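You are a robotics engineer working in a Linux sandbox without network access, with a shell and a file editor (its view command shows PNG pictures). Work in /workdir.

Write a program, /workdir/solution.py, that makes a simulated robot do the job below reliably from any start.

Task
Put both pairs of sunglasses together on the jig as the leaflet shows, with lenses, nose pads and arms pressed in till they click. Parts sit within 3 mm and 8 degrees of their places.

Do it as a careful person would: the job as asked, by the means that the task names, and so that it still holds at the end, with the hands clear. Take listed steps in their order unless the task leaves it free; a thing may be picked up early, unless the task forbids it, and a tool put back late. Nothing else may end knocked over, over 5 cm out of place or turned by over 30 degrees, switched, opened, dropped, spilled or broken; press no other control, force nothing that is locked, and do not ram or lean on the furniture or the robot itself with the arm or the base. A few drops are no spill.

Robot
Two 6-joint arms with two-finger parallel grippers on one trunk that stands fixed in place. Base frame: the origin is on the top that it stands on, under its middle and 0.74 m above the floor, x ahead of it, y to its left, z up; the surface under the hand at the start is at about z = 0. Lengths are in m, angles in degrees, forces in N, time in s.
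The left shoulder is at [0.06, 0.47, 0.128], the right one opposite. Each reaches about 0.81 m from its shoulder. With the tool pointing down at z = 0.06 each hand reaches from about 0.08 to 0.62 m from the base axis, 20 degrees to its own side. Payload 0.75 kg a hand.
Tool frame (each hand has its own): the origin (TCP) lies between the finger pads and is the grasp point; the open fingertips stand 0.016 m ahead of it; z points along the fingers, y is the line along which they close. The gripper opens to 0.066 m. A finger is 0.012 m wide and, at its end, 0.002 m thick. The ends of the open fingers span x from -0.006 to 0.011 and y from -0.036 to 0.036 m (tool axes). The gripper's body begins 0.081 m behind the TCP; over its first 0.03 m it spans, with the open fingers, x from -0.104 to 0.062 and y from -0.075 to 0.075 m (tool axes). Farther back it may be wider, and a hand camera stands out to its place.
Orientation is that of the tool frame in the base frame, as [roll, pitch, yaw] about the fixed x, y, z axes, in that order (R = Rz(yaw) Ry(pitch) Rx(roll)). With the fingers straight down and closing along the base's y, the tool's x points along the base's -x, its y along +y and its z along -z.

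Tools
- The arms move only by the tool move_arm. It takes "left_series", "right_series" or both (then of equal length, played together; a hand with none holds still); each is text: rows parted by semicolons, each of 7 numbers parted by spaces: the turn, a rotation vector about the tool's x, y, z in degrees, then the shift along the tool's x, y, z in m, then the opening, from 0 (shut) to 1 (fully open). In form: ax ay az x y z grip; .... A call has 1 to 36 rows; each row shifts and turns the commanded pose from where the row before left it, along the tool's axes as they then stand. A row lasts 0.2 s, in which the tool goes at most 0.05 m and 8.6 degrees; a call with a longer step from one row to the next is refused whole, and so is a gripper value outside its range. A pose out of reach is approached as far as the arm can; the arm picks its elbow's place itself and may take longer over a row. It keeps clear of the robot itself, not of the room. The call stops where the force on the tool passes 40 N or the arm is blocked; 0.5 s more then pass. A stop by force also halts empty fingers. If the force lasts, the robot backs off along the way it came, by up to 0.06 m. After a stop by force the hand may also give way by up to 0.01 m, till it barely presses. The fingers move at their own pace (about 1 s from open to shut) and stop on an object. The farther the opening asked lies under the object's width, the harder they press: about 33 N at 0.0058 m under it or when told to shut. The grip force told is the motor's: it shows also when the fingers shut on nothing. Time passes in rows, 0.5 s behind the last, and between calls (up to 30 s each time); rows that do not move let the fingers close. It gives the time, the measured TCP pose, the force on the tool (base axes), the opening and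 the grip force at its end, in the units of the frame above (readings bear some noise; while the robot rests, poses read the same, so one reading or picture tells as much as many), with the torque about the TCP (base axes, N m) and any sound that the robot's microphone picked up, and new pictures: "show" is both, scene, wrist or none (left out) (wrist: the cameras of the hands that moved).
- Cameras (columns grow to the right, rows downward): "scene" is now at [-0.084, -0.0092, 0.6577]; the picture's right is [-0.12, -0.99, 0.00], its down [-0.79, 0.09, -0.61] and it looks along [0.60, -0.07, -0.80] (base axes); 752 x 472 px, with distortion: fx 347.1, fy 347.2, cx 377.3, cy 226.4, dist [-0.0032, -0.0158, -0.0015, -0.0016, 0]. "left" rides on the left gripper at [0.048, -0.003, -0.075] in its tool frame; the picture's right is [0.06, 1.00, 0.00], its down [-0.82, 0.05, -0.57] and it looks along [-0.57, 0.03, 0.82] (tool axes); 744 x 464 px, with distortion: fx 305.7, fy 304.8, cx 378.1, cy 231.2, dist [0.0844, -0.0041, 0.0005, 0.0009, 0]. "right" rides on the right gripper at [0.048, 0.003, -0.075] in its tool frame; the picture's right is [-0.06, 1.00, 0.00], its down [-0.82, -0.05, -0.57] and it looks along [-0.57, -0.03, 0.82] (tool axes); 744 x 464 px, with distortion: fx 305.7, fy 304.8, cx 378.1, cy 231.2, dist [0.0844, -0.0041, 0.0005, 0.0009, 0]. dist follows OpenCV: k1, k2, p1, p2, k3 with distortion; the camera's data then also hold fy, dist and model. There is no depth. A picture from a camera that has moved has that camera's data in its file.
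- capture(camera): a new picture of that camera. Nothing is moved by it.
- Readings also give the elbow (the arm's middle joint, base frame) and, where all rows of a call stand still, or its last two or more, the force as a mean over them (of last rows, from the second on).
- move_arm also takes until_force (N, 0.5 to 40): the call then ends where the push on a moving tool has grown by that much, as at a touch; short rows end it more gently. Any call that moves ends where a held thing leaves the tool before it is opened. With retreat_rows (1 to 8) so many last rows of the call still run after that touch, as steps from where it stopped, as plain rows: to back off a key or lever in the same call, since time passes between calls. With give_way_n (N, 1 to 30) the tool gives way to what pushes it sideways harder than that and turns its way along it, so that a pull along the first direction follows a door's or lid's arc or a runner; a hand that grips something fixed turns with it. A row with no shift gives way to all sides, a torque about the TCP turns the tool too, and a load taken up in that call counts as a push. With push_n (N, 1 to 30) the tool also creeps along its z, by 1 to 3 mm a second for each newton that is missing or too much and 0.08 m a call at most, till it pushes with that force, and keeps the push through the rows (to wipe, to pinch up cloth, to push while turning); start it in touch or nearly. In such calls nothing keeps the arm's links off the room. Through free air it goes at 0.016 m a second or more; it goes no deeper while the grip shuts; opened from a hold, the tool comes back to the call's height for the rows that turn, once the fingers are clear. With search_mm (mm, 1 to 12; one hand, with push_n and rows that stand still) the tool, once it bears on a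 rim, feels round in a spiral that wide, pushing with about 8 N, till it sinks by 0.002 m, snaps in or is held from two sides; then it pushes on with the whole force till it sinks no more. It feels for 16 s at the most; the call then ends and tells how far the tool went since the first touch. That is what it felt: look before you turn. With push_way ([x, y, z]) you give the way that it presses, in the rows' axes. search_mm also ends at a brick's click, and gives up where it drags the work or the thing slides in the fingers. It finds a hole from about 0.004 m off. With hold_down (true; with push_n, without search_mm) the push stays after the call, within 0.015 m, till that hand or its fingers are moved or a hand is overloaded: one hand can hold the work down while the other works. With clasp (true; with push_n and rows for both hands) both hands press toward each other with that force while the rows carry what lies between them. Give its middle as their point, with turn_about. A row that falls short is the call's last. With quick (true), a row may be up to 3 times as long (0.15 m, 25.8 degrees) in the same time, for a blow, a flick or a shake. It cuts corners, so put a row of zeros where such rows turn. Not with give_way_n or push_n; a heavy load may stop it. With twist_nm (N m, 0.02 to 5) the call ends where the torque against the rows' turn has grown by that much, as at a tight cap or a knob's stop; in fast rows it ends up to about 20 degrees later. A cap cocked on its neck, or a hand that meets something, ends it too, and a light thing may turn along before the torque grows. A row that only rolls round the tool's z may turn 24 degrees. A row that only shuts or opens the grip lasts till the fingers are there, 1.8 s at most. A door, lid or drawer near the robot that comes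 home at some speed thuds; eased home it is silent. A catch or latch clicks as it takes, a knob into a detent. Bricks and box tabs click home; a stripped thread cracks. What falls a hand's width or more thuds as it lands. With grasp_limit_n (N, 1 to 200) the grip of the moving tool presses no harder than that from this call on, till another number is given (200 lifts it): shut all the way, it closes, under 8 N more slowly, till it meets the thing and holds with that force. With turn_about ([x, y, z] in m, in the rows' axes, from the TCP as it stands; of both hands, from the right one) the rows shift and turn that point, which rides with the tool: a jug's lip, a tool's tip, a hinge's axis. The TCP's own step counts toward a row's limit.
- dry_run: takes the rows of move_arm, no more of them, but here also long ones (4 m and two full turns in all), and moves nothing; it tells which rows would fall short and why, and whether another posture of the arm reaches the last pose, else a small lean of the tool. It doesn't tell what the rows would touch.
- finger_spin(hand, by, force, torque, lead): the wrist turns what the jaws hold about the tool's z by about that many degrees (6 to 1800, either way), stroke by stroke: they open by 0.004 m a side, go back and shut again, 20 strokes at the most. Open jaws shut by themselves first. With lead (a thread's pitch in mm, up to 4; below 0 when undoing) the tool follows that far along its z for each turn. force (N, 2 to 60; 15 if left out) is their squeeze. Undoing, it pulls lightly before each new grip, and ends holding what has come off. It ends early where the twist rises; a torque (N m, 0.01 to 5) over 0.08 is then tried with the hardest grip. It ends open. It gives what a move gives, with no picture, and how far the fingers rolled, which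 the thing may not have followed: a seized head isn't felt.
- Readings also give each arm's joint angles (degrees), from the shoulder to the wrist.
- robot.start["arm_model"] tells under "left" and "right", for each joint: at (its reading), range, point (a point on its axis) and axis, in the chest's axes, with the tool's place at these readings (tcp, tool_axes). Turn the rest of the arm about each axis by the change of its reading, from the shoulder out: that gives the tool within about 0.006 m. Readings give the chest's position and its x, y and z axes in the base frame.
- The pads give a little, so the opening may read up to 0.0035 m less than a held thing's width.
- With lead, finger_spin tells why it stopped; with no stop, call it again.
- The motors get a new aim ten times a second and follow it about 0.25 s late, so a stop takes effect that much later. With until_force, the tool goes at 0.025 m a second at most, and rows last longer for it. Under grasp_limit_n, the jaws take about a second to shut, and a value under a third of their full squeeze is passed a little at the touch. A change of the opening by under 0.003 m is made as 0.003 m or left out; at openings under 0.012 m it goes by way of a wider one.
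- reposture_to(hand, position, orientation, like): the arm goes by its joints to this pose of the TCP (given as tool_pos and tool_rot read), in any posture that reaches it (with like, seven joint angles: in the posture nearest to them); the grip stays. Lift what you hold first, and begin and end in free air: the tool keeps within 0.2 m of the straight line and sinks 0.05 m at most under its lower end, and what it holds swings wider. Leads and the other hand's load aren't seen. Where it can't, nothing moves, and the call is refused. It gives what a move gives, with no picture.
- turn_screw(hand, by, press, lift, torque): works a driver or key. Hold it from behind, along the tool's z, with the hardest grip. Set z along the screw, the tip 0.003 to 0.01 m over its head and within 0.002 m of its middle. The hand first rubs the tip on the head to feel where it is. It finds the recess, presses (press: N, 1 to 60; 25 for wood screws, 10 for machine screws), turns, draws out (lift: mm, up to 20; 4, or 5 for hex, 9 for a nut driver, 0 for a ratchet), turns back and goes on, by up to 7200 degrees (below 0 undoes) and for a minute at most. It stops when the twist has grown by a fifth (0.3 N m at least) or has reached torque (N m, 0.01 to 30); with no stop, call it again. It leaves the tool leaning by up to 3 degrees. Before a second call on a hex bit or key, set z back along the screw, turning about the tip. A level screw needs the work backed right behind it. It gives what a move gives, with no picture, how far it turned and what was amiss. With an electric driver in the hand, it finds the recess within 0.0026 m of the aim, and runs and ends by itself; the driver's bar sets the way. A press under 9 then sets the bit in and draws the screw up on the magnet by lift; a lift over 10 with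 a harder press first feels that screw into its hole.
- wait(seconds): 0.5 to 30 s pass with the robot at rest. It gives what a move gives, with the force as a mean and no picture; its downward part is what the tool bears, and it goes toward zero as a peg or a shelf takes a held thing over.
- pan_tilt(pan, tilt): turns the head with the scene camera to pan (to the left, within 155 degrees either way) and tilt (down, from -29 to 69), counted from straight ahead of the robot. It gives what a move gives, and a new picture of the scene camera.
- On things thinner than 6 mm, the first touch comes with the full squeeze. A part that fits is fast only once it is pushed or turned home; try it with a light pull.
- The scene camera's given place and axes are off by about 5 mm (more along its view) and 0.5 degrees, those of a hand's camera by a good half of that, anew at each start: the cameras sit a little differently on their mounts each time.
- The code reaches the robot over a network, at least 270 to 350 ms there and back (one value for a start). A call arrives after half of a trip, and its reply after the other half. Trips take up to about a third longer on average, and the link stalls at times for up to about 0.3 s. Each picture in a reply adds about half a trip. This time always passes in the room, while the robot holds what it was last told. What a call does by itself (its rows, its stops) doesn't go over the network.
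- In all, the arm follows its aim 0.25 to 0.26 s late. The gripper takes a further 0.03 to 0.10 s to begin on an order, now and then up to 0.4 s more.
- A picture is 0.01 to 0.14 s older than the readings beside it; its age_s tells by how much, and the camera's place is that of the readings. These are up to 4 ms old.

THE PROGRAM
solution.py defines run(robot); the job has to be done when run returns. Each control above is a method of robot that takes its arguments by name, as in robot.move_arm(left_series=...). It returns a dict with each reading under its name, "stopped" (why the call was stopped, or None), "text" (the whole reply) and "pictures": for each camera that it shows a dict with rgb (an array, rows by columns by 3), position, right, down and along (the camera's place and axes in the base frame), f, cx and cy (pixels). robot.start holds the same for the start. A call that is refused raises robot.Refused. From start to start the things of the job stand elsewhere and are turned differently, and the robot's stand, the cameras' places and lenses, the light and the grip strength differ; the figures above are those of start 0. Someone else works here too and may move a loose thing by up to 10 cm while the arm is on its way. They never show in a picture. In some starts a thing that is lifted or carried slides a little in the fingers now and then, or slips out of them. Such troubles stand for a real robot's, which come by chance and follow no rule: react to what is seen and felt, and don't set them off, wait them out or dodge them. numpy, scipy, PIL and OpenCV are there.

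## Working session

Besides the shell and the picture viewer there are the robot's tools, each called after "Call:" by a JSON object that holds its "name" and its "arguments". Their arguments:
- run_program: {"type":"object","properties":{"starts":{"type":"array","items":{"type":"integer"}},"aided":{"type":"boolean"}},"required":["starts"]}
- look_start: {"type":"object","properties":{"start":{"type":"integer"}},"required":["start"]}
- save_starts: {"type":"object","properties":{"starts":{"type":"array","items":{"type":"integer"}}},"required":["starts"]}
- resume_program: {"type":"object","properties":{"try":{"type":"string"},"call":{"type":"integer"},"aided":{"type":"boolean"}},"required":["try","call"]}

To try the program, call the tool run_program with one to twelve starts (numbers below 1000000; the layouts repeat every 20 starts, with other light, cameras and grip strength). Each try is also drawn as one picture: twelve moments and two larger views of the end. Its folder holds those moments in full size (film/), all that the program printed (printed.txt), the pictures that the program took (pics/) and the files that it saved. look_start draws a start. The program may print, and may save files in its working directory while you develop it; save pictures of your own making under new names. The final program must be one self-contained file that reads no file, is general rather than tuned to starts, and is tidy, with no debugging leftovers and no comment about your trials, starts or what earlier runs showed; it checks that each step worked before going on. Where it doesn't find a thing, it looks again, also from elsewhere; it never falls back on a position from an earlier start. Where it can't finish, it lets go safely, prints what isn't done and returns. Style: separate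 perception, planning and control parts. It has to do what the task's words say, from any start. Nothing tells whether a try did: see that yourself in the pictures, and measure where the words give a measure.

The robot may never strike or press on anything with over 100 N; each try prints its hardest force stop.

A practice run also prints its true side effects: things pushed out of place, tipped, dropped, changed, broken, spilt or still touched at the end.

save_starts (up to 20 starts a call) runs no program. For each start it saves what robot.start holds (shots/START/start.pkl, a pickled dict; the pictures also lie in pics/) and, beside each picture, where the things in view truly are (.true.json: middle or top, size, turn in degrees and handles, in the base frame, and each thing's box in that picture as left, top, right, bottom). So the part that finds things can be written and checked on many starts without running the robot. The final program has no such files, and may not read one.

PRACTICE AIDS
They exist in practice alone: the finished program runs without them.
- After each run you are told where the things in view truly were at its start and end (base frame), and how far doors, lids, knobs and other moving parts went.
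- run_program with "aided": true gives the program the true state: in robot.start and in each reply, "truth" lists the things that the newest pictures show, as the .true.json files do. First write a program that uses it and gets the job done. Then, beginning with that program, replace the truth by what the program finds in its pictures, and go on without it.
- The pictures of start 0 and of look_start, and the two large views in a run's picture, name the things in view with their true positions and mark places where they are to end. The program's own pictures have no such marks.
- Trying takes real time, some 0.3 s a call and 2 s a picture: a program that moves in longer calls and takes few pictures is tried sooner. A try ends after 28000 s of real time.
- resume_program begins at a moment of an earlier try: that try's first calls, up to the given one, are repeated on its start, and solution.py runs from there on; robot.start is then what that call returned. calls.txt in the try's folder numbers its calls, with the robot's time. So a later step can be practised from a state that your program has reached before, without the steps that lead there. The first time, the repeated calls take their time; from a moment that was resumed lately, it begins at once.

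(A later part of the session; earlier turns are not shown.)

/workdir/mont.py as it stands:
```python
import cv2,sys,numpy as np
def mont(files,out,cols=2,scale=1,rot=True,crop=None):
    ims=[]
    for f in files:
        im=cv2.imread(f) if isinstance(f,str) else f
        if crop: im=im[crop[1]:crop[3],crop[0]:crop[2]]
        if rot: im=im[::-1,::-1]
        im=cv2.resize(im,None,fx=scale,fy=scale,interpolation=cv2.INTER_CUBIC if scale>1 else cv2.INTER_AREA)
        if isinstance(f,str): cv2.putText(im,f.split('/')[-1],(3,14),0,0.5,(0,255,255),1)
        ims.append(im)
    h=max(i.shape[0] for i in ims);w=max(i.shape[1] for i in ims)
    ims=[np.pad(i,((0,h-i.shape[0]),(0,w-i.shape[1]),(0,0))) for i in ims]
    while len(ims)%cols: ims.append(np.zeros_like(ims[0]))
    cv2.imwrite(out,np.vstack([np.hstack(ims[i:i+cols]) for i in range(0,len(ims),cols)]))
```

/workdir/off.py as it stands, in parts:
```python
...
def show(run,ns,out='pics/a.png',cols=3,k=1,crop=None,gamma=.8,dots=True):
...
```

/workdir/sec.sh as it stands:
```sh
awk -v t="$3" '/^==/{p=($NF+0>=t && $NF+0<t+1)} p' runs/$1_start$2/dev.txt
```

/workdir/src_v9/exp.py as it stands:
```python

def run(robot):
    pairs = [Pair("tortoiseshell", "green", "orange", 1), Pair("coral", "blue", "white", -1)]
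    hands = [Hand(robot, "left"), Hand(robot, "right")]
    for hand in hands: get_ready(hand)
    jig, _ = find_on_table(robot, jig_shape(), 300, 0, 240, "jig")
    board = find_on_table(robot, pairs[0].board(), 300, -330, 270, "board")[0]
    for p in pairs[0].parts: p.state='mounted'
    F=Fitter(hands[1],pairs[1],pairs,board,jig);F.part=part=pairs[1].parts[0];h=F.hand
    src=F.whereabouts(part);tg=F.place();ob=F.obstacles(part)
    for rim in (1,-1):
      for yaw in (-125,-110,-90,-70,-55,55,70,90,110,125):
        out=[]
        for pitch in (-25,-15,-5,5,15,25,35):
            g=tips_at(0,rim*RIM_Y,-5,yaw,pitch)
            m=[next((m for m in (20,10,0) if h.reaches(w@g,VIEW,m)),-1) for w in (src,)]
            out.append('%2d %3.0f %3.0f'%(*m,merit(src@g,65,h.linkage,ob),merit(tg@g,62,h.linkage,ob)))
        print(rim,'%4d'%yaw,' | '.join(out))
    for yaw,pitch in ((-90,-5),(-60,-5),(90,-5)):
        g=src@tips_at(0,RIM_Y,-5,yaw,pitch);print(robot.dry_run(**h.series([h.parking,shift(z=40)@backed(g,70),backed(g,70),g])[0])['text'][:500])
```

```bash
cd /workdir && sh sec.sh 054 222 1032 | cut -c1-330; sh sec.sh 054 222 1133 | cut -c1-330
```

```text
== coral lens [  0.  -33.5   2.5] 1032.1
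   margin 20 [  -1.85   -6.89    9.33 -136.54 -104.77  -14.35]
   98 board  0.98 231 [-1.27 -7.2   0.49 -1.74 -1.46 -1.05]
   98 part   1.00  80 [ 0.01  0.04  0.02 -0.    0.   -0.07]
   slide [ 1.8   0.89 -0.27] [-0.42  0.03  0.35]
   99 board  0.96 186 [-3.5   1.39  0.81  0.39  0.03  0.29]
   99 part   1.00  80 [0.04 0.05 0.07 0.01 0.   0.04]
   slide [ 2.24 -0.5   0.02] [ 0.13  0.06 -0.18]
   settle 1 2s [-0.67  0.37] 0.36 [-0.01  0.44  0.25] [ 0.31 -0.35] low 3.4 elbow 142.8
   slide [ 1.55 -0.28  0.27] [0.09 0.28 0.16]
   settle 0 0s [-0.68  0.76] 1.74 [0.09 0.71 0.41] [ 0.32 -0.31] low 2.0 elbow 143.8
  100 board  0.92 150 [-1.    0.51  0.29 -0.02 -0.02  0.18]
  100 part   0.97  73 [ 0.05  0.02 -0.01  0.04 -0.02  0.02]
   settle 7 35s [0.03 0.57] -0.04 [ 0.05  0.58 -0.25] [ 0.16 -0.24] low -0.1 elbow 144.2
   grip 44.4 [-0.45  0.73 -0.1  -0.7   0.15 -0.36] [ 0.14  0.07 -0.07 -0.    0.2   0.01]
   slide [-0.5   0.15  0.22] [-0.22 -0.03  0.08]
  101 held   1.00  62 [ 0.58 -0.04  0.06  0.65 -0.34  0.  ]
   slide [-0.32 -1.9  -0.99] [-0.1   0.03 -0.1 ]
   -> held 1100.6
!! 1109.2 stopped in row 22 (right hand): the held thing left the tool; the commanded pose is now the measured one ['heard: thud']
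coral lens: stopped in row 22 (right hand): the held thing left the tool; the commanded pose is now the measured one
   slide [ 0.97 -1.25 -1.42] [ 0.27 -0.15  0.34]
  102 spot   0.82  86 [  40.65  -12.6  -206.69   -7.3    10.97    9.19]
  103 board  0.79 243 [10.13  3.36 -1.37  0.99 -0.02 -0.23]
  103 loose  0.81  80 [-2.76 -6.04  2.09 -1.82  3.33 -0.28]
   -> loose 1124.3
   slide [ 1.24 -0.35  2.08] [ 0.   0.3 -0.1]
== coral nose pad [11.   0.   4.9] 1133.7
   margin 20 [ -2.65   0.    20.29   0.   156.     0.  ]
  104 board  0.66 189 [-10.04   4.27   3.75  -0.47   1.41   1.1 ]
  104 part   0.30  27 [ 0.19  0.23  0.01 -0.01  0.01 -1.98]
  104 loose  0.62  55 [ -8.59  20.68 -17.12   4.39  15.96 -20.19]
   slide [ 0.62 -0.68  0.04] [-0.21  0.27  0.09]
  105 loose  0.63  53 [ 1.47 -4.23  2.04  1.54  1.39 -6.97]
   slide [ 0.46 -0.95 -0.27] [0.17 0.14 0.02]
   settle 0 0s [-0.52  0.9 ] -0.27 [ 0.19  1.89 -6.79] [-0.35 -0.3 ] low 2.7 elbow 131.6
!! 1148.3 stopped in row 7 (right hand): the force on the tool passed its limit at 45 N (the readings are from after the stop); the commanded pose is now the measured one []
coral nose pad: stopped in row 7 (right hand): the force on the tool passed its limit at 45 N (the readings are from after the stop); the commanded pose is now the measured one
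   slide [1.49 0.9  2.77] [-0.37  0.38  0.32]
   slide [ 0.31 -0.22 -2.61] [ 0.19 -0.3   0.25]
```

```bash
cd /workdir && cat > t.py <<'E'
from off import *
show('054_start222',[101,102,103,104,105],'pics/a.png',cols=3,k=1,dots=False)
show('054_start228',[137,138,139,142,143,144,145,147,148],'pics/b.png',cols=3,k=1,dots=False)
E
python t.py
```

```text
(no output)
```

View /workdir/pics/a.png

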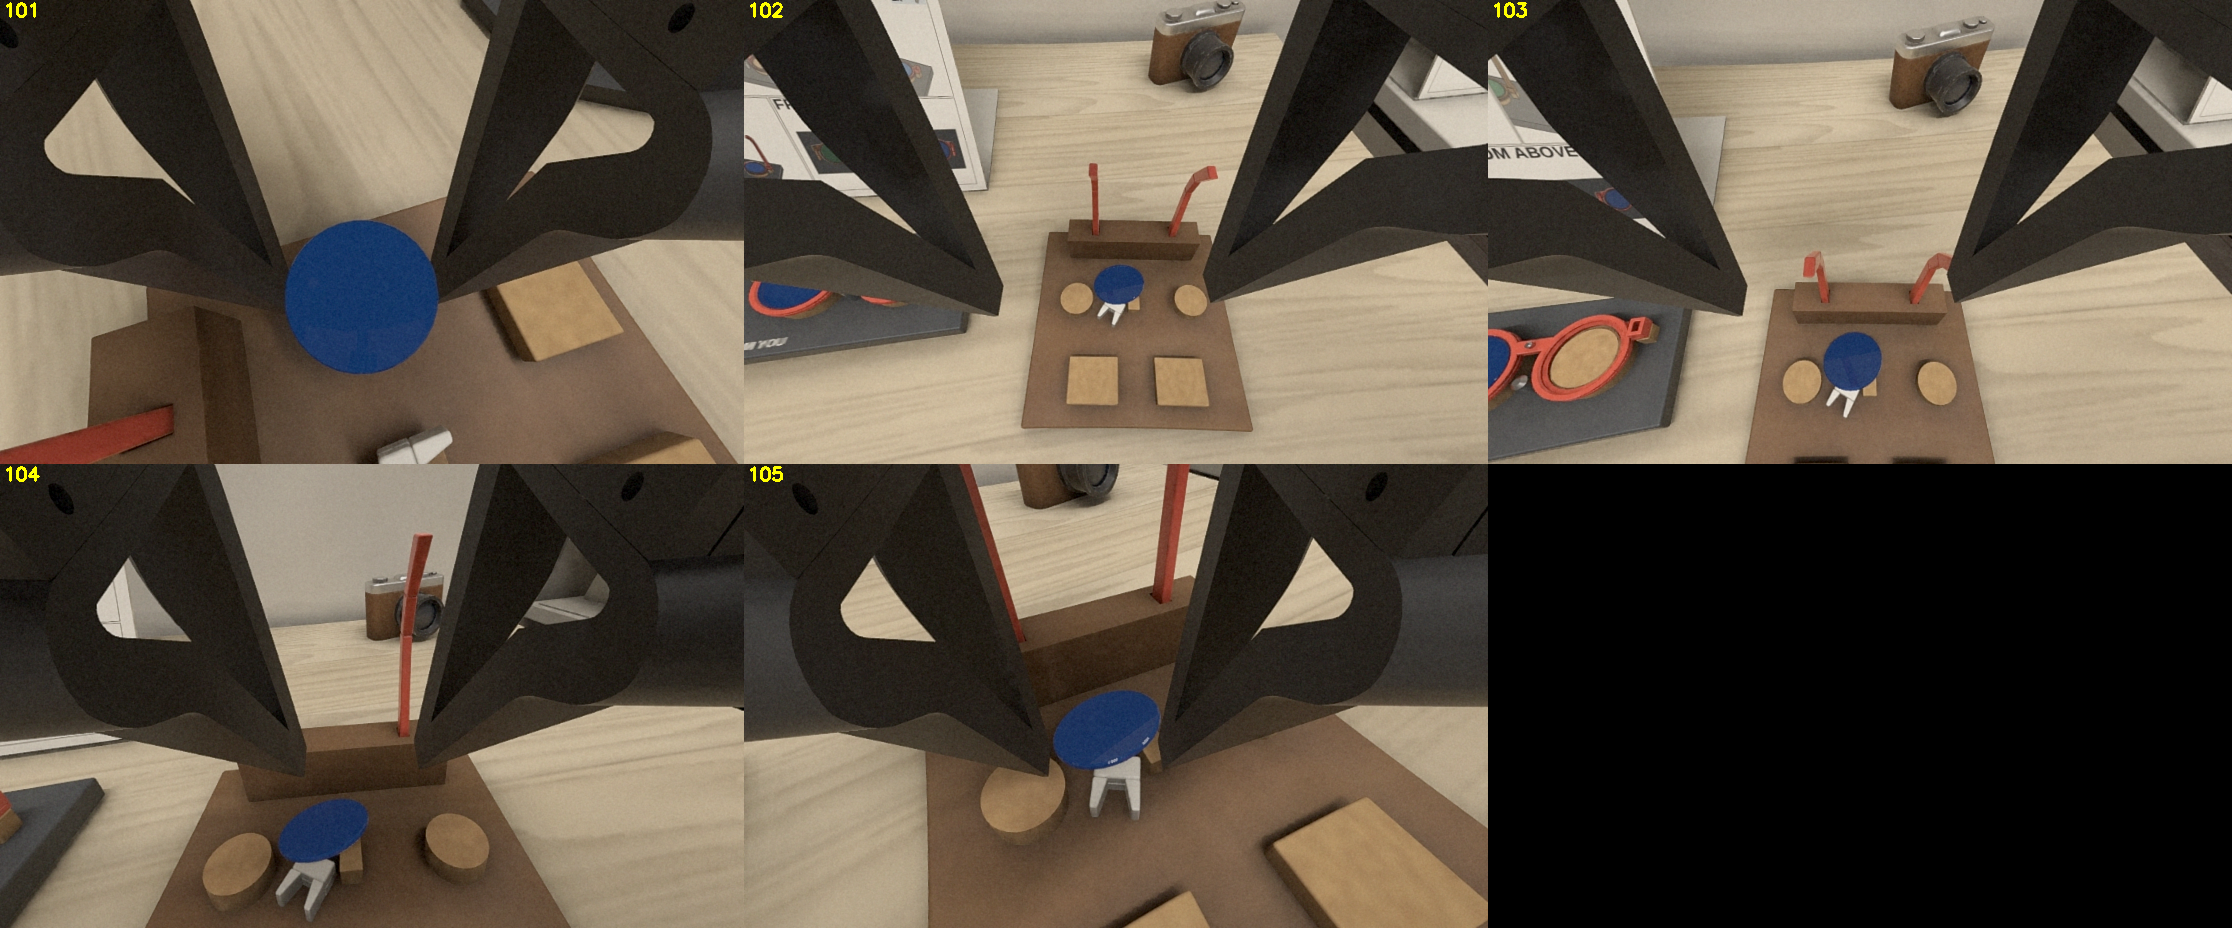

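View /workdir/pics/b.png

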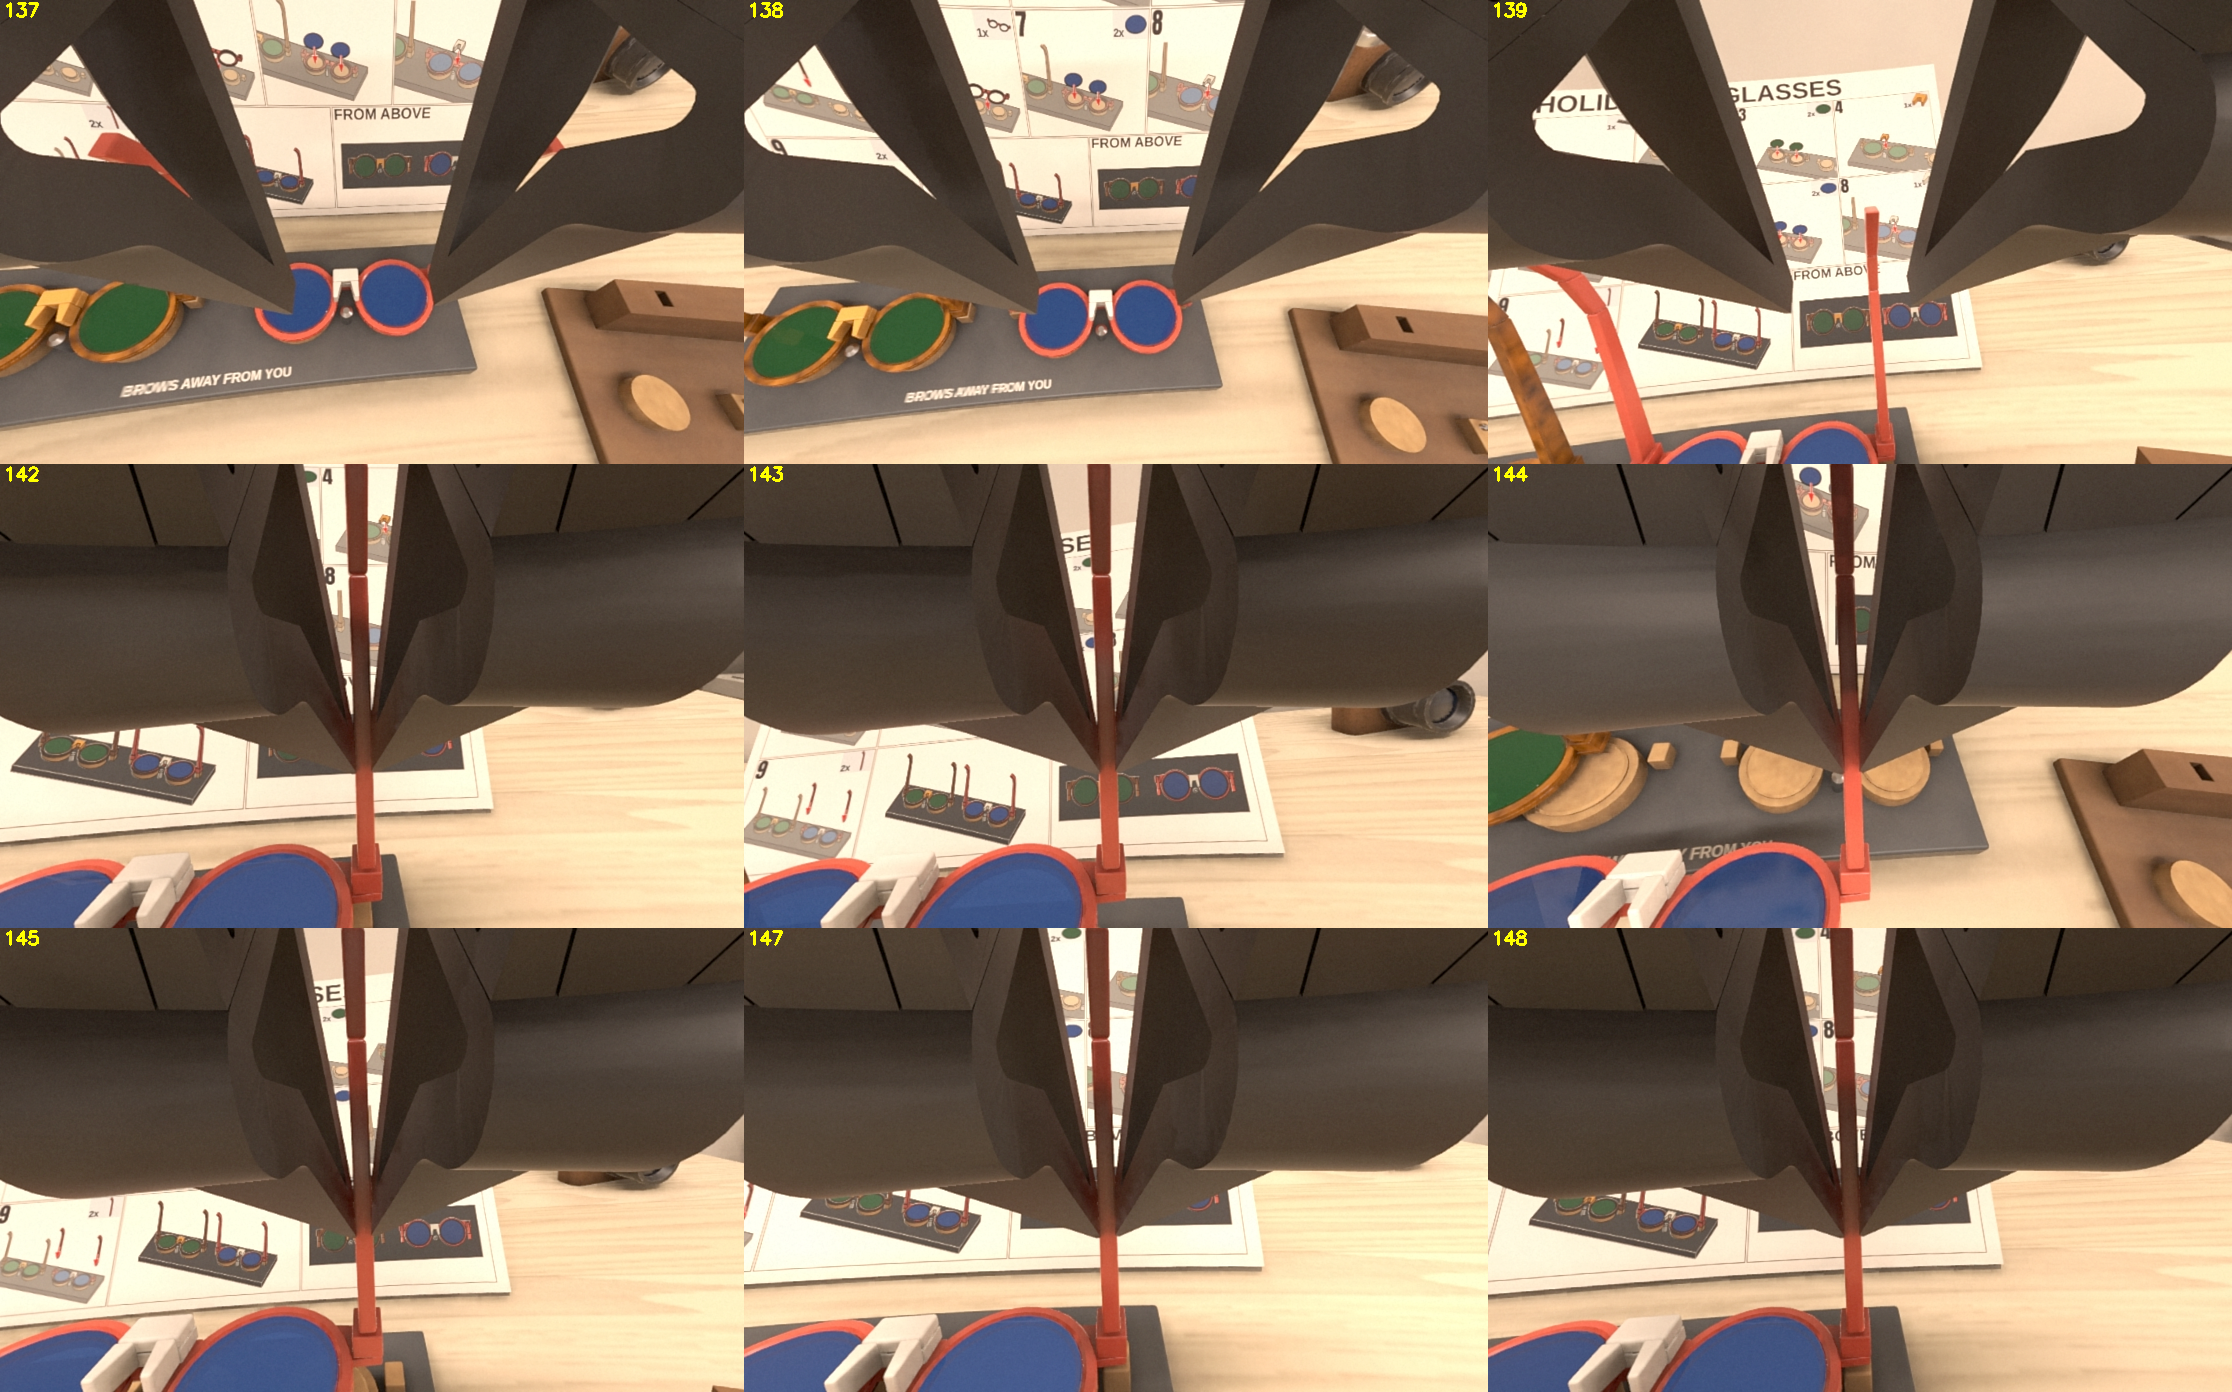

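```bash
cd /workdir && cat t19.py; echo -------; cat t20.py; echo ------; grep -l reseat runs/*/dev.txt; cat src/exp.py; cat tr3.py
```

```text
from off import *
exec(open('/workdir/src/d_control.py').read());exec(open('/workdir/src/e_planning.py').read())
D=pickle.load(open('seat.pkl','rb'));part=int(sys.argv[1]);out=[]
def S(d):
    s=Shape();s.__dict__.update({k:(list(v) if k=='prisms' else v) for k,v in d.items()});return s
rims=np.outer((-1,1),(0,RIM_Y,0))
def aside(a,b): return np.linalg.norm((apply(inv(a)@b,rims)-rims)[:,:2],axis=1).max()
for e in D[part::2]:
    p=picof(e);g,b=S(e['glasses']),S(e['bare']);nest=shift(0,e['side']*NEST_Y,NEST_Z)
    if e['joint']: J=e['jig']
    else:
        joint=S(e['bare']);pr=list(joint.prisms);joint.add(g,nest[:3,3]);joint.prisms=pr;J=locate(p,joint,e['jig'],15,2.25).pose
    N=J@nest;bn=Shape().add(b,-nest[:3,3])
    G=lying(p,g,N);B=lying(p,bn,N)
    loc=Shape().add(b,-nest[:3,3]);k=(np.abs(loc.points[:,0])<35)&(np.abs(loc.points[:,1])<75)
    for nm in("points","along","side_a","side_b","rounding"): setattr(loc,nm,getattr(loc,nm)[k])
    Lc=lying(p,loc,N);L0=refine(p,loc,G.pose,[.5,.5,.15,.1,.1,.5],(3,2,2));B0=refine(p,bn,G.pose,[.5,.5,.15,.1,.1,.5],(3,2,2))
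    t=e['truth'];seated=t['tilt']==0 and t['foot_top_z'][0]<.0305
    out.append((e['run'],e['n'],seated,t['tilt'],t['foot_top_z'],aside(B.pose,G.pose),aside(Lc.pose,G.pose),G.share,B0.share,B.share,L0.share,Lc.share,Lc.count))
pickle.dump(out,open(f'seat_out{part}.pkl','wb'))
-------
import pickle,numpy as np
np.set_printoptions(precision=2,suppress=True,linewidth=200)
O=pickle.load(open('seat_out0.pkl','rb'))+pickle.load(open('seat_out1.pkl','rb'));O.sort()
A=np.array([o[5:] for o in O if o[2]]);print(len(A));print(np.percentile(A,[0,2,10,50,90,98,100],axis=0))
for o in O:
    if not o[2] or max(o[5:7])>1.8: print(o[0][:3],o[0][-3:],*o[1:5],np.array(o[5:]))
------
runs/050_start124/dev.txt
runs/050_start141/dev.txt
runs/050_start148/dev.txt
runs/051_start141/dev.txt
runs/051_start146/dev.txt
runs/051_start148/dev.txt
runs/051_start152/dev.txt
runs/051_start155/dev.txt
runs/052_start209/dev.txt
runs/053_start211/dev.txt
runs/053_start214/dev.txt
runs/054_start228/dev.txt

_check,_let,_hover,_lay=Fitter.check_seat,Fitter.let_go,Fitter.hover,Fitter.lay
def _rng(s): return np.random.default_rng(int(abs(s.hand.robot.start['left_tool_pos'][0]*1e4)+s.hand.reply['time_s']))
def _way(s):
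    r=_rng(s);a=r.uniform(0,6.28);return r.uniform(3,5)*np.array([np.cos(a),np.sin(a),0]),r.uniform(-2,2)
def hover(s,clear,across,x=0.0):
    _hover(s,clear,across,x)
    if s.part is s.pair.front and getattr(s,'did',0)==1:
        w,yaw=_way(s);s.did=2;say('PERTURB',w,yaw)
        s.hand.settle(s.place()@shift(*w)@shift(z=clear+1)@turn(z=yaw)@inv(s.held),s.held[:3,3],0.7,(0,2))
def check(s):
    if s.pair.name=='tortoiseshell' and s.part.kind is PAD and not hasattr(s,'did'):
        s.did=1;s.pair.join();s.start_on(s.pair.front);s.part.state,s.part.lies='loose',s.jig@s.front;s.front=shift(*s.pair.nest)
    else: _check(s)
def let(s,back):
    if s.pair.name=='coral' and s.part.kind is ARM and s.clicked():
        w,yaw=_way(s);say('PERTURB',w);h=s.hand;h.relax();p=h.pose
        h.slide(shift(z=5)@p,pace=2);h.slide(shift(*w)@shift(z=5)@p,pace=2);h.settle(shift(*w)@shift(z=4)@p,s.held[:3,3],0.7,(-1,1));h.sink(s.held[:3,3],apply(p,s.held[:3,3])[2]+2)
    _let(s,back)
def lay(s):
    if s.pair.name=='tortoiseshell' and s.part in s.pair.parts[2:5] and not hasattr(s.part,'did'):
        s.part.did=1;say('PUTBACK');s.put_back()
    else: _lay(s)
Fitter.check_seat,Fitter.let_go,Fitter.hover,Fitter.lay=check,let,hover,lay
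exec(open('off.py').read())
exec(open('src/d_control.py').read())
np.set_printoptions(precision=2,suppress=True,linewidth=220,floatmode='fixed',sign=' ')
START=pickle.load(open('shots/0/start.pkl','rb'))
LK={s:Linkage(START,s) for s in ('left','right')}
def leads(run,side):
    S=[e for e in traceof(run) if e['side']==side]
    for a,b in zip(S,S[1:]):
        a['J']=LK[side].follow(a['joints'][JOINTS])[1];a['true']=np.linalg.solve(a['J'],gap(a['pose'],b['aim']));a['q']=a['joints'][JOINTS]
    return S[:-1]
if __name__=='__main__':
    S=leads(sys.argv[1],sys.argv[4])
    for p,e in zip(S,S[1:]):
        if float(sys.argv[2])<e['t']<float(sys.argv[3]):
            print('%.0f'%e['t'],apply(e['pose'],TIPS).round(1),'cmd',(e['q']+e['true']-p['q'])[:3],'went',(e['q']-p['q'])[:3],'lead',e['true'][:3],'str',e['strain'],'l-s',(e['true'][:3]-e['strain'])[1:],'rest',p['rest'][1:3])
```

```bash
cd /workdir && cat t18.py; python t20.py | cut -c1-200; python rep.py 052 200 | grep -A3 209; python rep.py 053 200 | grep -B1 reseat
```

```text
from off import *
exec(open('/workdir/src/d_control.py').read());exec(open('/workdir/src/e_planning.py').read())
D=[]
for run in sorted(os.path.basename(d) for d in glob.glob('runs/05[0-3]*')):
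    L=logof(run)
    for i,e in enumerate(L):
        if e['name']!='seat' or not e['file']: continue
        js=[x for x in L[:i] if x['name'] in('jig','bare') and x['n']==e['n']];j=js[-1]
        side=1 if (inv(j['pose'])@e['guess'])[1,3]>0 else -1
        f=[t for t in e['truth'] if t['name']==('tortoiseshell' if side>0 else 'coral')+' sunglasses front']
        d=distance(e['cam'],e['pose'])
        if not f or d<190 or (inv(e['guess'])@e['tool'])[2,3]<110: continue
        D.append(dict(run=run,n=e['n'],file=e['file'],cam=e['cam'],blinds=e['blinds'],glasses=e['shape'].__dict__,bare=j['shape'].__dict__,jig=js[0]['pose'],side=side,truth=f[0],joint=js[0]['shape'].__dict__ if run>'052' else None))
pickle.dump(D,open('seat.pkl','wb'));print(len(D))
252
[[ 0.21  0.07  0.61  0.34  0.44  0.6   0.61 13.  ]
 [ 0.26  0.33  0.71  0.44  0.64  0.64  0.65 19.  ]
 [ 0.43  0.58  0.73  0.69  0.82  0.73  0.71 22.  ]
 [ 0.8   1.25  0.77  0.88  0.9   0.85  0.84 32.5 ]
 [ 1.2   6.01  0.82  0.93  0.93  0.96  0.95 51.9 ]
 [ 1.52  9.74  0.85  0.96  0.96  1.    1.   59.96]
 [ 4.11 14.11  0.88  0.97  1.    1.    1.   68.  ]]
050 124 33 False 6 [0.028, 0.045] [ 1.29  1.05  0.77  0.49  0.49  0.7   0.73 31.  ]
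050 124 34 False 6 [0.028, 0.045] [ 4.08  2.85  0.77  0.43  0.67  0.55  0.91 18.  ]
050 124 46 False 6 [0.029, 0.045] [ 4.06  6.88  0.66  0.54  0.67  0.68  0.7  26.  ]
050 124 47 False 6 [0.029, 0.045] [ 3.26 10.27  0.8   0.43  0.7   0.82  0.7  18.  ]
050 124 50 False 6 [0.029, 0.045] [ 0.63 11.12  0.69  0.55  0.55  0.62  0.75 33.  ]
050 124 51 False 6 [0.029, 0.045] [ 3.21  9.05  0.8   0.49  0.73  0.52  0.67 21.  ]
050 124 54 False 5 [0.029, 0.045] [ 0.43  0.77  0.7   0.48  0.49  0.7   0.73 34.  ]
050 124 58 False 5 [0.029, 0.045] [ 3.8   6.96  0.73  0.54  0.68  0.59  0.68 34.  ]
050 124 62 False 5 [0.029, 0.045] [ 0.26  1.52  0.68  0.52  0.51  0.69  0.77 36.  ]
050 124 66 False 5 [0.029, 0.045] [ 3.64  1.93  0.71  0.59  0.64  0.64  0.76 36.  ]
050 124 191 False 0 [0.033, 0.044] [ 1.08  1.11  0.86  0.84  0.84  0.92  0.92 21.  ]
050 124 192 False 0 [0.033, 0.044] [ 1.27  6.33  0.75  0.63  0.75  0.87  0.76 19.  ]
050 124 210 False 5 [0.03, 0.045] [ 3.92  6.83  0.83  0.64  0.8   0.62  1.   13.  ]
050 124 211 False 5 [0.03, 0.045] [ 0.7   0.76  0.76  0.66  0.7   0.82  0.82 30.  ]
050 124 215 False 10 [0.025, 0.048] [18.04 16.52  0.53  0.24  0.6   0.33  0.87 40.  ]
050 124 216 False 10 [0.025, 0.048] [14.93 15.02  0.6   0.33  0.65  0.58  0.94 29.  ]
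050 139 212 False 0 [0.033, 0.044] [ 0.97 16.09  0.77  0.63  0.71  0.56  0.76 21.  ]
050 139 216 False 0 [0.033, 0.044] [ 4.55 18.99  0.59  0.58  0.62  0.38  0.82  9.  ]
050 141 178 False 0 [0.033, 0.044] [ 2.42  6.49  0.76  0.63  0.73  0.75  1.   26.  ]
050 146 104 False 7 [0.028, 0.047] [ 2.27  0.61  0.76  0.54  0.62  0.52  0.78 21.  ]
050 146 105 False 7 [0.028, 0.047] [ 2.36  3.47  0.77  0.47  0.48  0.64  0.79 26.  ]
050 146 122 False 9 [0.027, 0.049] [ 6.75 10.43  0.77  0.28  0.45  0.38  0.77 38.  ]
050 146 123 False 9 [0.027, 0.049] [ 7.45  1.04  0.75  0.34  0.52  0.82  0.85 29.  ]
050 148 146 True 0 [0.03, 0.041] [ 0.72  9.56  0.71  0.77  0.76  0.9   0.71 31.  ]
050 148 172 False 0 [0.033, 0.044] [ 5.9   6.18  0.61  0.47  0.61  0.47  0.74 31.  ]
050 148 189 False 5 [0.032, 0.048] [ 7.45  5.79  0.79  0.75  0.74  0.62  0.76 16.  ]
050 148 190 False 5 [0.032, 0.048] [ 9.02  6.31  0.79  0.53  0.61  0.88  0.88 23.  ]
050 152 245 False 4 [0.029, 0.045] [ 4.73  1.95  0.86  0.34  0.58  0.67  0.84 22.  ]
050 152 249 False 4 [0.029, 0.045] [ 3.74 18.28  0.52  0.84  0.84  0.46  0.8   8.  ]
050 152 256 False 4 [0.029, 0.045] [11.7   4.91  0.61  0.36  0.78  0.16  1.   14.  ]
050 152 260 False 4 [0.029, 0.045] [16.23  2.78  0.61  0.32  1.    0.58  1.   13.  ]
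051 141 24 True 0 [0.03, 0.041] [ 1.6   4.63  0.8   0.82  0.85  0.72  0.78 58.  ]
051 141 165 False 4 [0.029, 0.045] [ 0.35  0.5   0.81  0.69  0.74  0.87  0.82 25.  ]
051 141 187 True 0 [0.03, 0.041] [ 1.49  2.    0.78  0.47  0.65  1.    0.8  24.  ]
051 141 188 True 0 [0.03, 0.041] [ 4.11  1.47  0.74  0.34  0.5   0.78  0.79 21.  ]
051 146 147 True 0 [0.03, 0.041] [ 0.8   2.3   0.79  0.77  0.78  0.73  0.7  51.  ]
051 146 157 True 0 [0.03, 0.041] [ 0.26 11.44  0.78  0.81  0.8   0.61  0.65 31.  ]
051 146 180 False 4 [0.029, 0.045] [ 1.56 12.99  0.81  0.44  0.78  0.57  0.87 25.  ]
051 146 181 False 4 [0.029, 0.045] [ 2.41  0.6   0.83  0.47  0.64  0.67  0.76 21.  ]
051 148 138 True 0 [0.03, 0.041] [ 0.91 14.11  0.84  0.9   0.88  0.83  1.   13.  ]
051 148 195 False 5 [0.029, 0.045] [ 2.44  4.97  0.75  0.48  0.81  0.68  0.78 17.  ]
051 152 126 True 0 [0.03, 0.041] [ 0.81  2.2   0.85  0.86  0.87  0.82  0.82 57.  ]
051 152 158 False 2 [0.029, 0.045] [ 2.12  6.79  0.86  0.75  0.81  0.63  0.84 21.  ]
051 152 159 False 2 [0.029, 0.045] [ 2.24  0.69  0.81  0.72  0.81  0.78  0.8  35.  ]
051 152 229 True 0 [0.03, 0.041] [ 0.63  5.57  0.73  0.51  0.5   0.78  0.83 33.  ]
051 155 126 True 0 [0.03, 0.041] [ 0.57  2.5   0.7   0.82  0.89  0.67  0.73 45.  ]
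051 155 163 False 0 [0.033, 0.044] [ 5.37  3.01  0.7   0.56  0.73  0.43  0.77 24.  ]
051 155 189 True 0 [0.03, 0.041] [ 0.98  6.73  0.79  0.61  0.65  1.    0.81 26.  ]
051 155 190 True 0 [0.03, 0.041] [ 0.28  1.8   0.75  0.39  0.44  0.69  0.79 23.  ]
052 200 89 True 0 [0.03, 0.041] [ 1.02  2.46  0.79  0.86  0.86  0.75  0.78 52.  ]
052 200 99 True 0 [0.03, 0.041] [ 0.54  2.83  0.77  0.9   0.89  0.91  0.69 30.  ]
052 201 53 True 0 [0.03, 0.041] [ 0.52  5.32  0.75  0.92  0.91  0.87  0.84 21.  ]
052 201 65 True 0 [0.03, 0.041] [ 0.9   5.49  0.75  0.94  0.95  0.96  1.   25.  ]
052 201 98 True 0 [0.03, 0.041] [ 0.77  9.78  0.74  0.76  0.81  0.84  0.65 25.  ]
052 201 107 True 0 [0.03, 0.041] [ 0.29  2.56  0.78  0.72  0.79  0.87  0.67 26.  ]
052 201 132 True 0 [0.03, 0.041] [ 0.8   6.04  0.73  0.67  0.9   0.72  0.85 23.  ]
052 201 133 True 0 [0.03, 0.041] [ 1.74  4.8   0.75  0.63  0.86  0.62  0.79 22.  ]
052 202 95 True 0 [0.03, 0.041] [ 0.57  2.17  0.8   0.88  0.87  0.81  0.72 49.  ]
052 203 67 True 0 [0.03, 0.041] [ 0.92  5.85  0.75  0.77  0.9   0.88  0.92 24.  ]
052 203 101 True 0 [0.03, 0.041] [ 1.08  1.95  0.76  0.86  0.86  0.86  0.69 30.  ]
052 203 110 True 0 [0.03, 0.041] [ 0.26  3.39  0.79  0.67  0.89  0.84  0.78 28.  ]
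052 203 121 True 0 [0.03, 0.041] [ 1.03  6.55  0.78  0.93  0.87  0.84  0.72 28.  ]
052 203 135 True 0 [0.03, 0.041] [ 0.6   6.35  0.77  0.93  0.91  0.93  0.82 24.  ]
052 204 31 True 0 [0.03, 0.041] [ 0.54  3.85  0.75  0.9   0.9   0.79  0.63 29.  ]
052 204 51 True 0 [0.03, 0.041] [ 1.09  3.01  0.75  0.92  0.91  0.89  0.77 23.  ]
052 204 62 True 0 [0.03, 0.041] [ 1.5   6.28  0.76  0.45  0.88  0.81  0.79 23.  ]
052 204 63 True 0 [0.03, 0.041] [ 1.3   3.49  0.74  0.48  0.92  0.84  0.82 28.  ]
052 204 132 True 0 [0.03, 0.041] [ 0.95  6.77  0.77  0.89  0.81  0.96  0.78 22.  ]
052 204 133 True 0 [0.03, 0.041] [ 1.47  2.36  0.74  0.83  0.86  0.62  0.71 29.  ]
052 205 143 True 0 [0.03, 0.041] [ 0.88  1.96  0.77  0.7   0.96  0.95  0.92 22.  ]
052 206 41 True 0 [0.03, 0.041] [ 1.38  2.05  0.77  0.87  0.9   0.75  0.71 20.  ]
052 206 52 True 0 [0.03, 0.041] [ 1.16  5.09  0.77  0.71  0.92  0.78  0.95 19.  ]
052 206 66 True 0 [0.03, 0.041] [ 0.97  5.55  0.74  0.92  0.93  0.8   0.78 22.  ]
052 206 88 True 0 [0.03, 0.041] [ 0.65  2.19  0.77  0.84  0.84  0.76  0.73 54.  ]
052 206 97 True 0 [0.03, 0.041] [ 0.83  2.96  0.79  0.88  0.93  0.86  0.75 35.  ]
052 206 106 True 0 [0.03, 0.041] [ 0.44  2.4   0.81  0.89  0.9   0.96  0.66 31.  ]
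052 206 129 True 0 [0.03, 0.041] [ 0.55  2.43  0.76  0.88  0.86  0.91  0.74 22.  ]
052 206 131 True 0 [0.03, 0.041] [ 1.48  5.62  0.75  0.88  0.88  0.65  0.8  20.  ]
052 207 21 True 0 [0.03, 0.041] [ 0.36  1.88  0.73  0.89  0.9   0.72  0.78 53.  ]
052 207 33 True 0 [0.03, 0.041] [ 0.25  1.86  0.74  0.93  0.93  0.82  0.82 36.  ]
052 207 42 True 0 [0.03, 0.041] [ 0.59  2.95  0.77  0.88  0.89  0.84  0.71 30.  ]
052 207 54 True 0 [0.03, 0.041] [ 1.24  1.97  0.75  0.91  0.89  0.7   0.79 27.  ]
052 207 91 True 0 [0.03, 0.041] [ 0.99  2.48  0.78  0.83  0.84  0.83  0.79 49.  ]
052 207 101 True 0 [0.03, 0.041] [ 0.94  1.91  0.76  0.91  0.93  0.98  0.68 31.  ]
052 207 110 True 0 [0.03, 0.041] [ 0.93  5.84  0.81  0.83  0.82  0.79  0.81 21.  ]
052 207 121 True 0 [0.03, 0.041] [ 1.04  2.05  0.8   0.79  0.81  0.73  0.79 29.  ]
052 207 135 True 0 [0.03, 0.041] [ 0.56  6.18  0.76  0.82  0.87  0.88  0.81 22.  ]
052 207 137 True 0 [0.03, 0.041] [ 1.16  2.88  0.74  0.86  0.88  0.86  0.86 25.  ]
052 208 64 True 0 [0.03, 0.041] [ 0.75  5.89  0.74  0.91  0.91  0.72  0.92 23.  ]
052 208 99 True 0 [0.03, 0.041] [ 0.63 10.88  0.82  0.82  0.88  0.87  0.61 27.  ]
052 208 141 True 0 [0.03, 0.041] [ 1.08  3.1   0.76  0.52  0.91  0.64  0.88 23.  ]
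052 208 143 True 0 [0.03, 0.041] [ 0.65  5.61  0.77  0.86  0.88  0.79  0.76 25.  ]
052 209 42 True 0 [0.03, 0.041] [ 0.87  3.31  0.74  0.91  0.91  0.76  0.71 31.  ]
052 209 53 False 0 [0.033, 0.044] [ 6.02  8.58  0.67  0.35  0.55  0.8   0.92 33.  ]
052 209 54 False 0 [0.033, 0.044] [ 6.46  6.57  0.78  0.4   0.83  0.55  0.75 24.  ]
052 209 115 True 0 [0.03, 0.041] [ 1.05  2.29  0.8   0.91  0.9   0.95  0.67 27.  ]
052 209 123 True 0 [0.03, 0.041] [ 0.43  2.39  0.82  0.91  0.96  0.92  0.7  33.  ]
052 209 152 True 0 [0.03, 0.041] [ 0.63  2.77  0.75  0.88  0.9   0.9   0.77 23.  ]
053 210 54 True 0 [0.03, 0.041] [ 1.17  5.98  0.72  0.43  0.85  0.6   0.85 23.  ]
053 210 88 True 0 [0.03, 0.041] [ 0.82  2.18  0.77  0.86  0.87  0.87  0.8  52.  ]
053 210 98 True 0 [0.03, 0.041] [ 0.99  7.03  0.7   0.92  0.91  0.89  0.69 29.  ]
053 210 106 True 0 [0.03, 0.041] [ 0.4   2.75  0.74  0.93  0.92  0.92  0.8  28.  ]
053 210 131 True 0 [0.03, 0.041] [ 0.7   6.32  0.73  0.96  0.95  0.91  0.77 21.  ]
053 210 133 True 0 [0.03, 0.041] [ 1.37  6.1   0.76  0.61  0.85  0.8   0.76 19.  ]
053 211 40 True 0 [0.03, 0.041] [ 0.58  6.02  0.74  0.93  0.96  0.85  0.89 26.  ]
053 211 70 True 0 [0.03, 0.041] [ 0.79  5.67  0.73  0.96  0.97  0.84  0.89 24.  ]
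053 211 91 True 0 [0.03, 0.041] [ 0.45  2.91  0.84  0.87  0.9   0.73  0.73 48.  ]
053 211 116 True 0 [0.03, 0.041] [ 0.48  2.88  0.78  0.93  0.94  0.97  0.83 28.  ]
053 211 130 True 0 [0.03, 0.041] [ 1.45  9.75  0.81  0.73  0.83  1.    1.   19.  ]
053 211 131 True 0 [0.03, 0.041] [ 1.01  8.66  0.83  0.8   0.86  1.    1.   19.  ]
053 211 146 True 0 [0.03, 0.041] [ 0.65  5.63  0.76  0.82  0.96  0.84  0.85 23.  ]
053 212 157 True 0 [0.03, 0.041] [ 0.46  5.96  0.71  0.83  0.82  0.88  0.88 23.  ]
053 213 140 True 0 [0.03, 0.041] [ 1.09  2.74  0.76  0.78  0.9   0.9   0.77 27.  ]
053 214 114 True 0 [0.03, 0.041] [ 0.88  2.96  0.77  0.66  0.67  0.95  0.68 29.  ]
053 215 60 True 0 [0.03, 0.041] [ 0.73  2.68  0.75  0.9   0.93  0.97  0.87 26.  ]
053 215 101 True 0 [0.03, 0.041] [ 0.39  6.03  0.81  0.88  0.9   1.    0.8  21.  ]
053 215 114 True 0 [0.03, 0.041] [ 0.46  2.69  0.81  0.87  0.93  0.91  0.73 22.  ]
053 215 131 True 0 [0.03, 0.041] [ 1.15  2.19  0.79  0.63  0.94  0.92  0.92 23.  ]
053 215 133 True 0 [0.03, 0.041] [ 0.9   2.21  0.75  0.82  0.9   0.93  0.74 23.  ]
053 216 41 True 0 [0.03, 0.041] [ 0.7   6.15  0.79  0.9   0.91  0.84  0.92 24.  ]
053 216 51 True 0 [0.03, 0.041] [ 0.28  2.65  0.72  0.93  0.94  0.79  0.84 21.  ]
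053 216 64 True 0 [0.03, 0.041] [ 0.87  5.72  0.75  0.96  0.96  0.77  0.82 23.  ]
053 216 87 True 0 [0.03, 0.041] [ 0.93  2.99  0.86  0.86  0.88  0.78  0.84 58.  ]
053 216 106 True 0 [0.03, 0.041] [ 0.4   2.18  0.81  0.84  0.83  0.78  0.61 27.  ]
053 216 132 True 0 [0.03, 0.041] [ 0.89  6.25  0.8   0.72  0.93  0.88  0.8  25.  ]
053 216 134 True 0 [0.03, 0.041] [ 0.99  1.89  0.72  0.82  0.87  0.72  0.84 21.  ]
053 217 39 True 0 [0.03, 0.041] [ 0.79  1.82  0.72  0.88  0.87  0.71  0.66 25.  ]
053 217 53 True 0 [0.03, 0.041] [ 1.04  6.09  0.72  0.88  0.89  0.67  0.84 21.  ]
053 217 65 True 0 [0.03, 0.041] [ 0.79  5.76  0.76  0.44  0.91  0.77  0.93 27.  ]
053 217 87 True 0 [0.03, 0.041] [ 0.8   1.99  0.82  0.87  0.87  0.71  0.72 44.  ]
053 217 96 True 0 [0.03, 0.041] [ 0.34 10.77  0.75  0.84  0.84  0.79  0.63 26.  ]
053 217 116 True 0 [0.03, 0.041] [ 0.66  9.45  0.85  0.85  0.87  0.79  0.74 27.  ]
053 217 127 True 0 [0.03, 0.041] [ 1.28  5.89  0.8   0.81  0.86  0.79  0.8  20.  ]
053 217 129 True 0 [0.03, 0.041] [ 1.37  5.68  0.73  0.68  0.92  0.76  0.96 25.  ]
053 218 85 True 0 [0.03, 0.041] [ 0.58  2.13  0.83  0.88  0.89  0.84  0.75 44.  ]
053 218 104 True 0 [0.03, 0.041] [ 0.51  2.04  0.77  0.95  0.95  0.96  0.9  27.  ]
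053 218 140 True 0 [0.03, 0.041] [ 0.71  6.18  0.76  0.73  0.9   0.87  0.84 21.  ]
053 219 53 True 0 [0.03, 0.041] [ 0.54  2.33  0.75  0.87  0.87  0.77  0.88 23.  ]
053 219 65 True 0 [0.03, 0.041] [ 0.46  6.45  0.77  0.89  0.91  0.85  0.83 24.  ]
runs/052_start209
   t-arm@446 o(0.1,0.1,3.2) snap <reseat> laid loose laid mounted
   c-nose@1074 o(-0.8,-1.9,4.3) o(0.6,0.1,1.4) snap mounted
   c-arm@1437 o(-0.0,1.5,2.7) snap <reseat> laid mounted
--
   t-lens@111 laid snap <astray> mounted
   t-arm@591 o(-0.1,0.7,2.9) snap <reseat> laid loose <the front is not where it was> <astray> <there is no way to a pose> <the front is not where it was> <astray> <there is no way to a pose> <the front 
```

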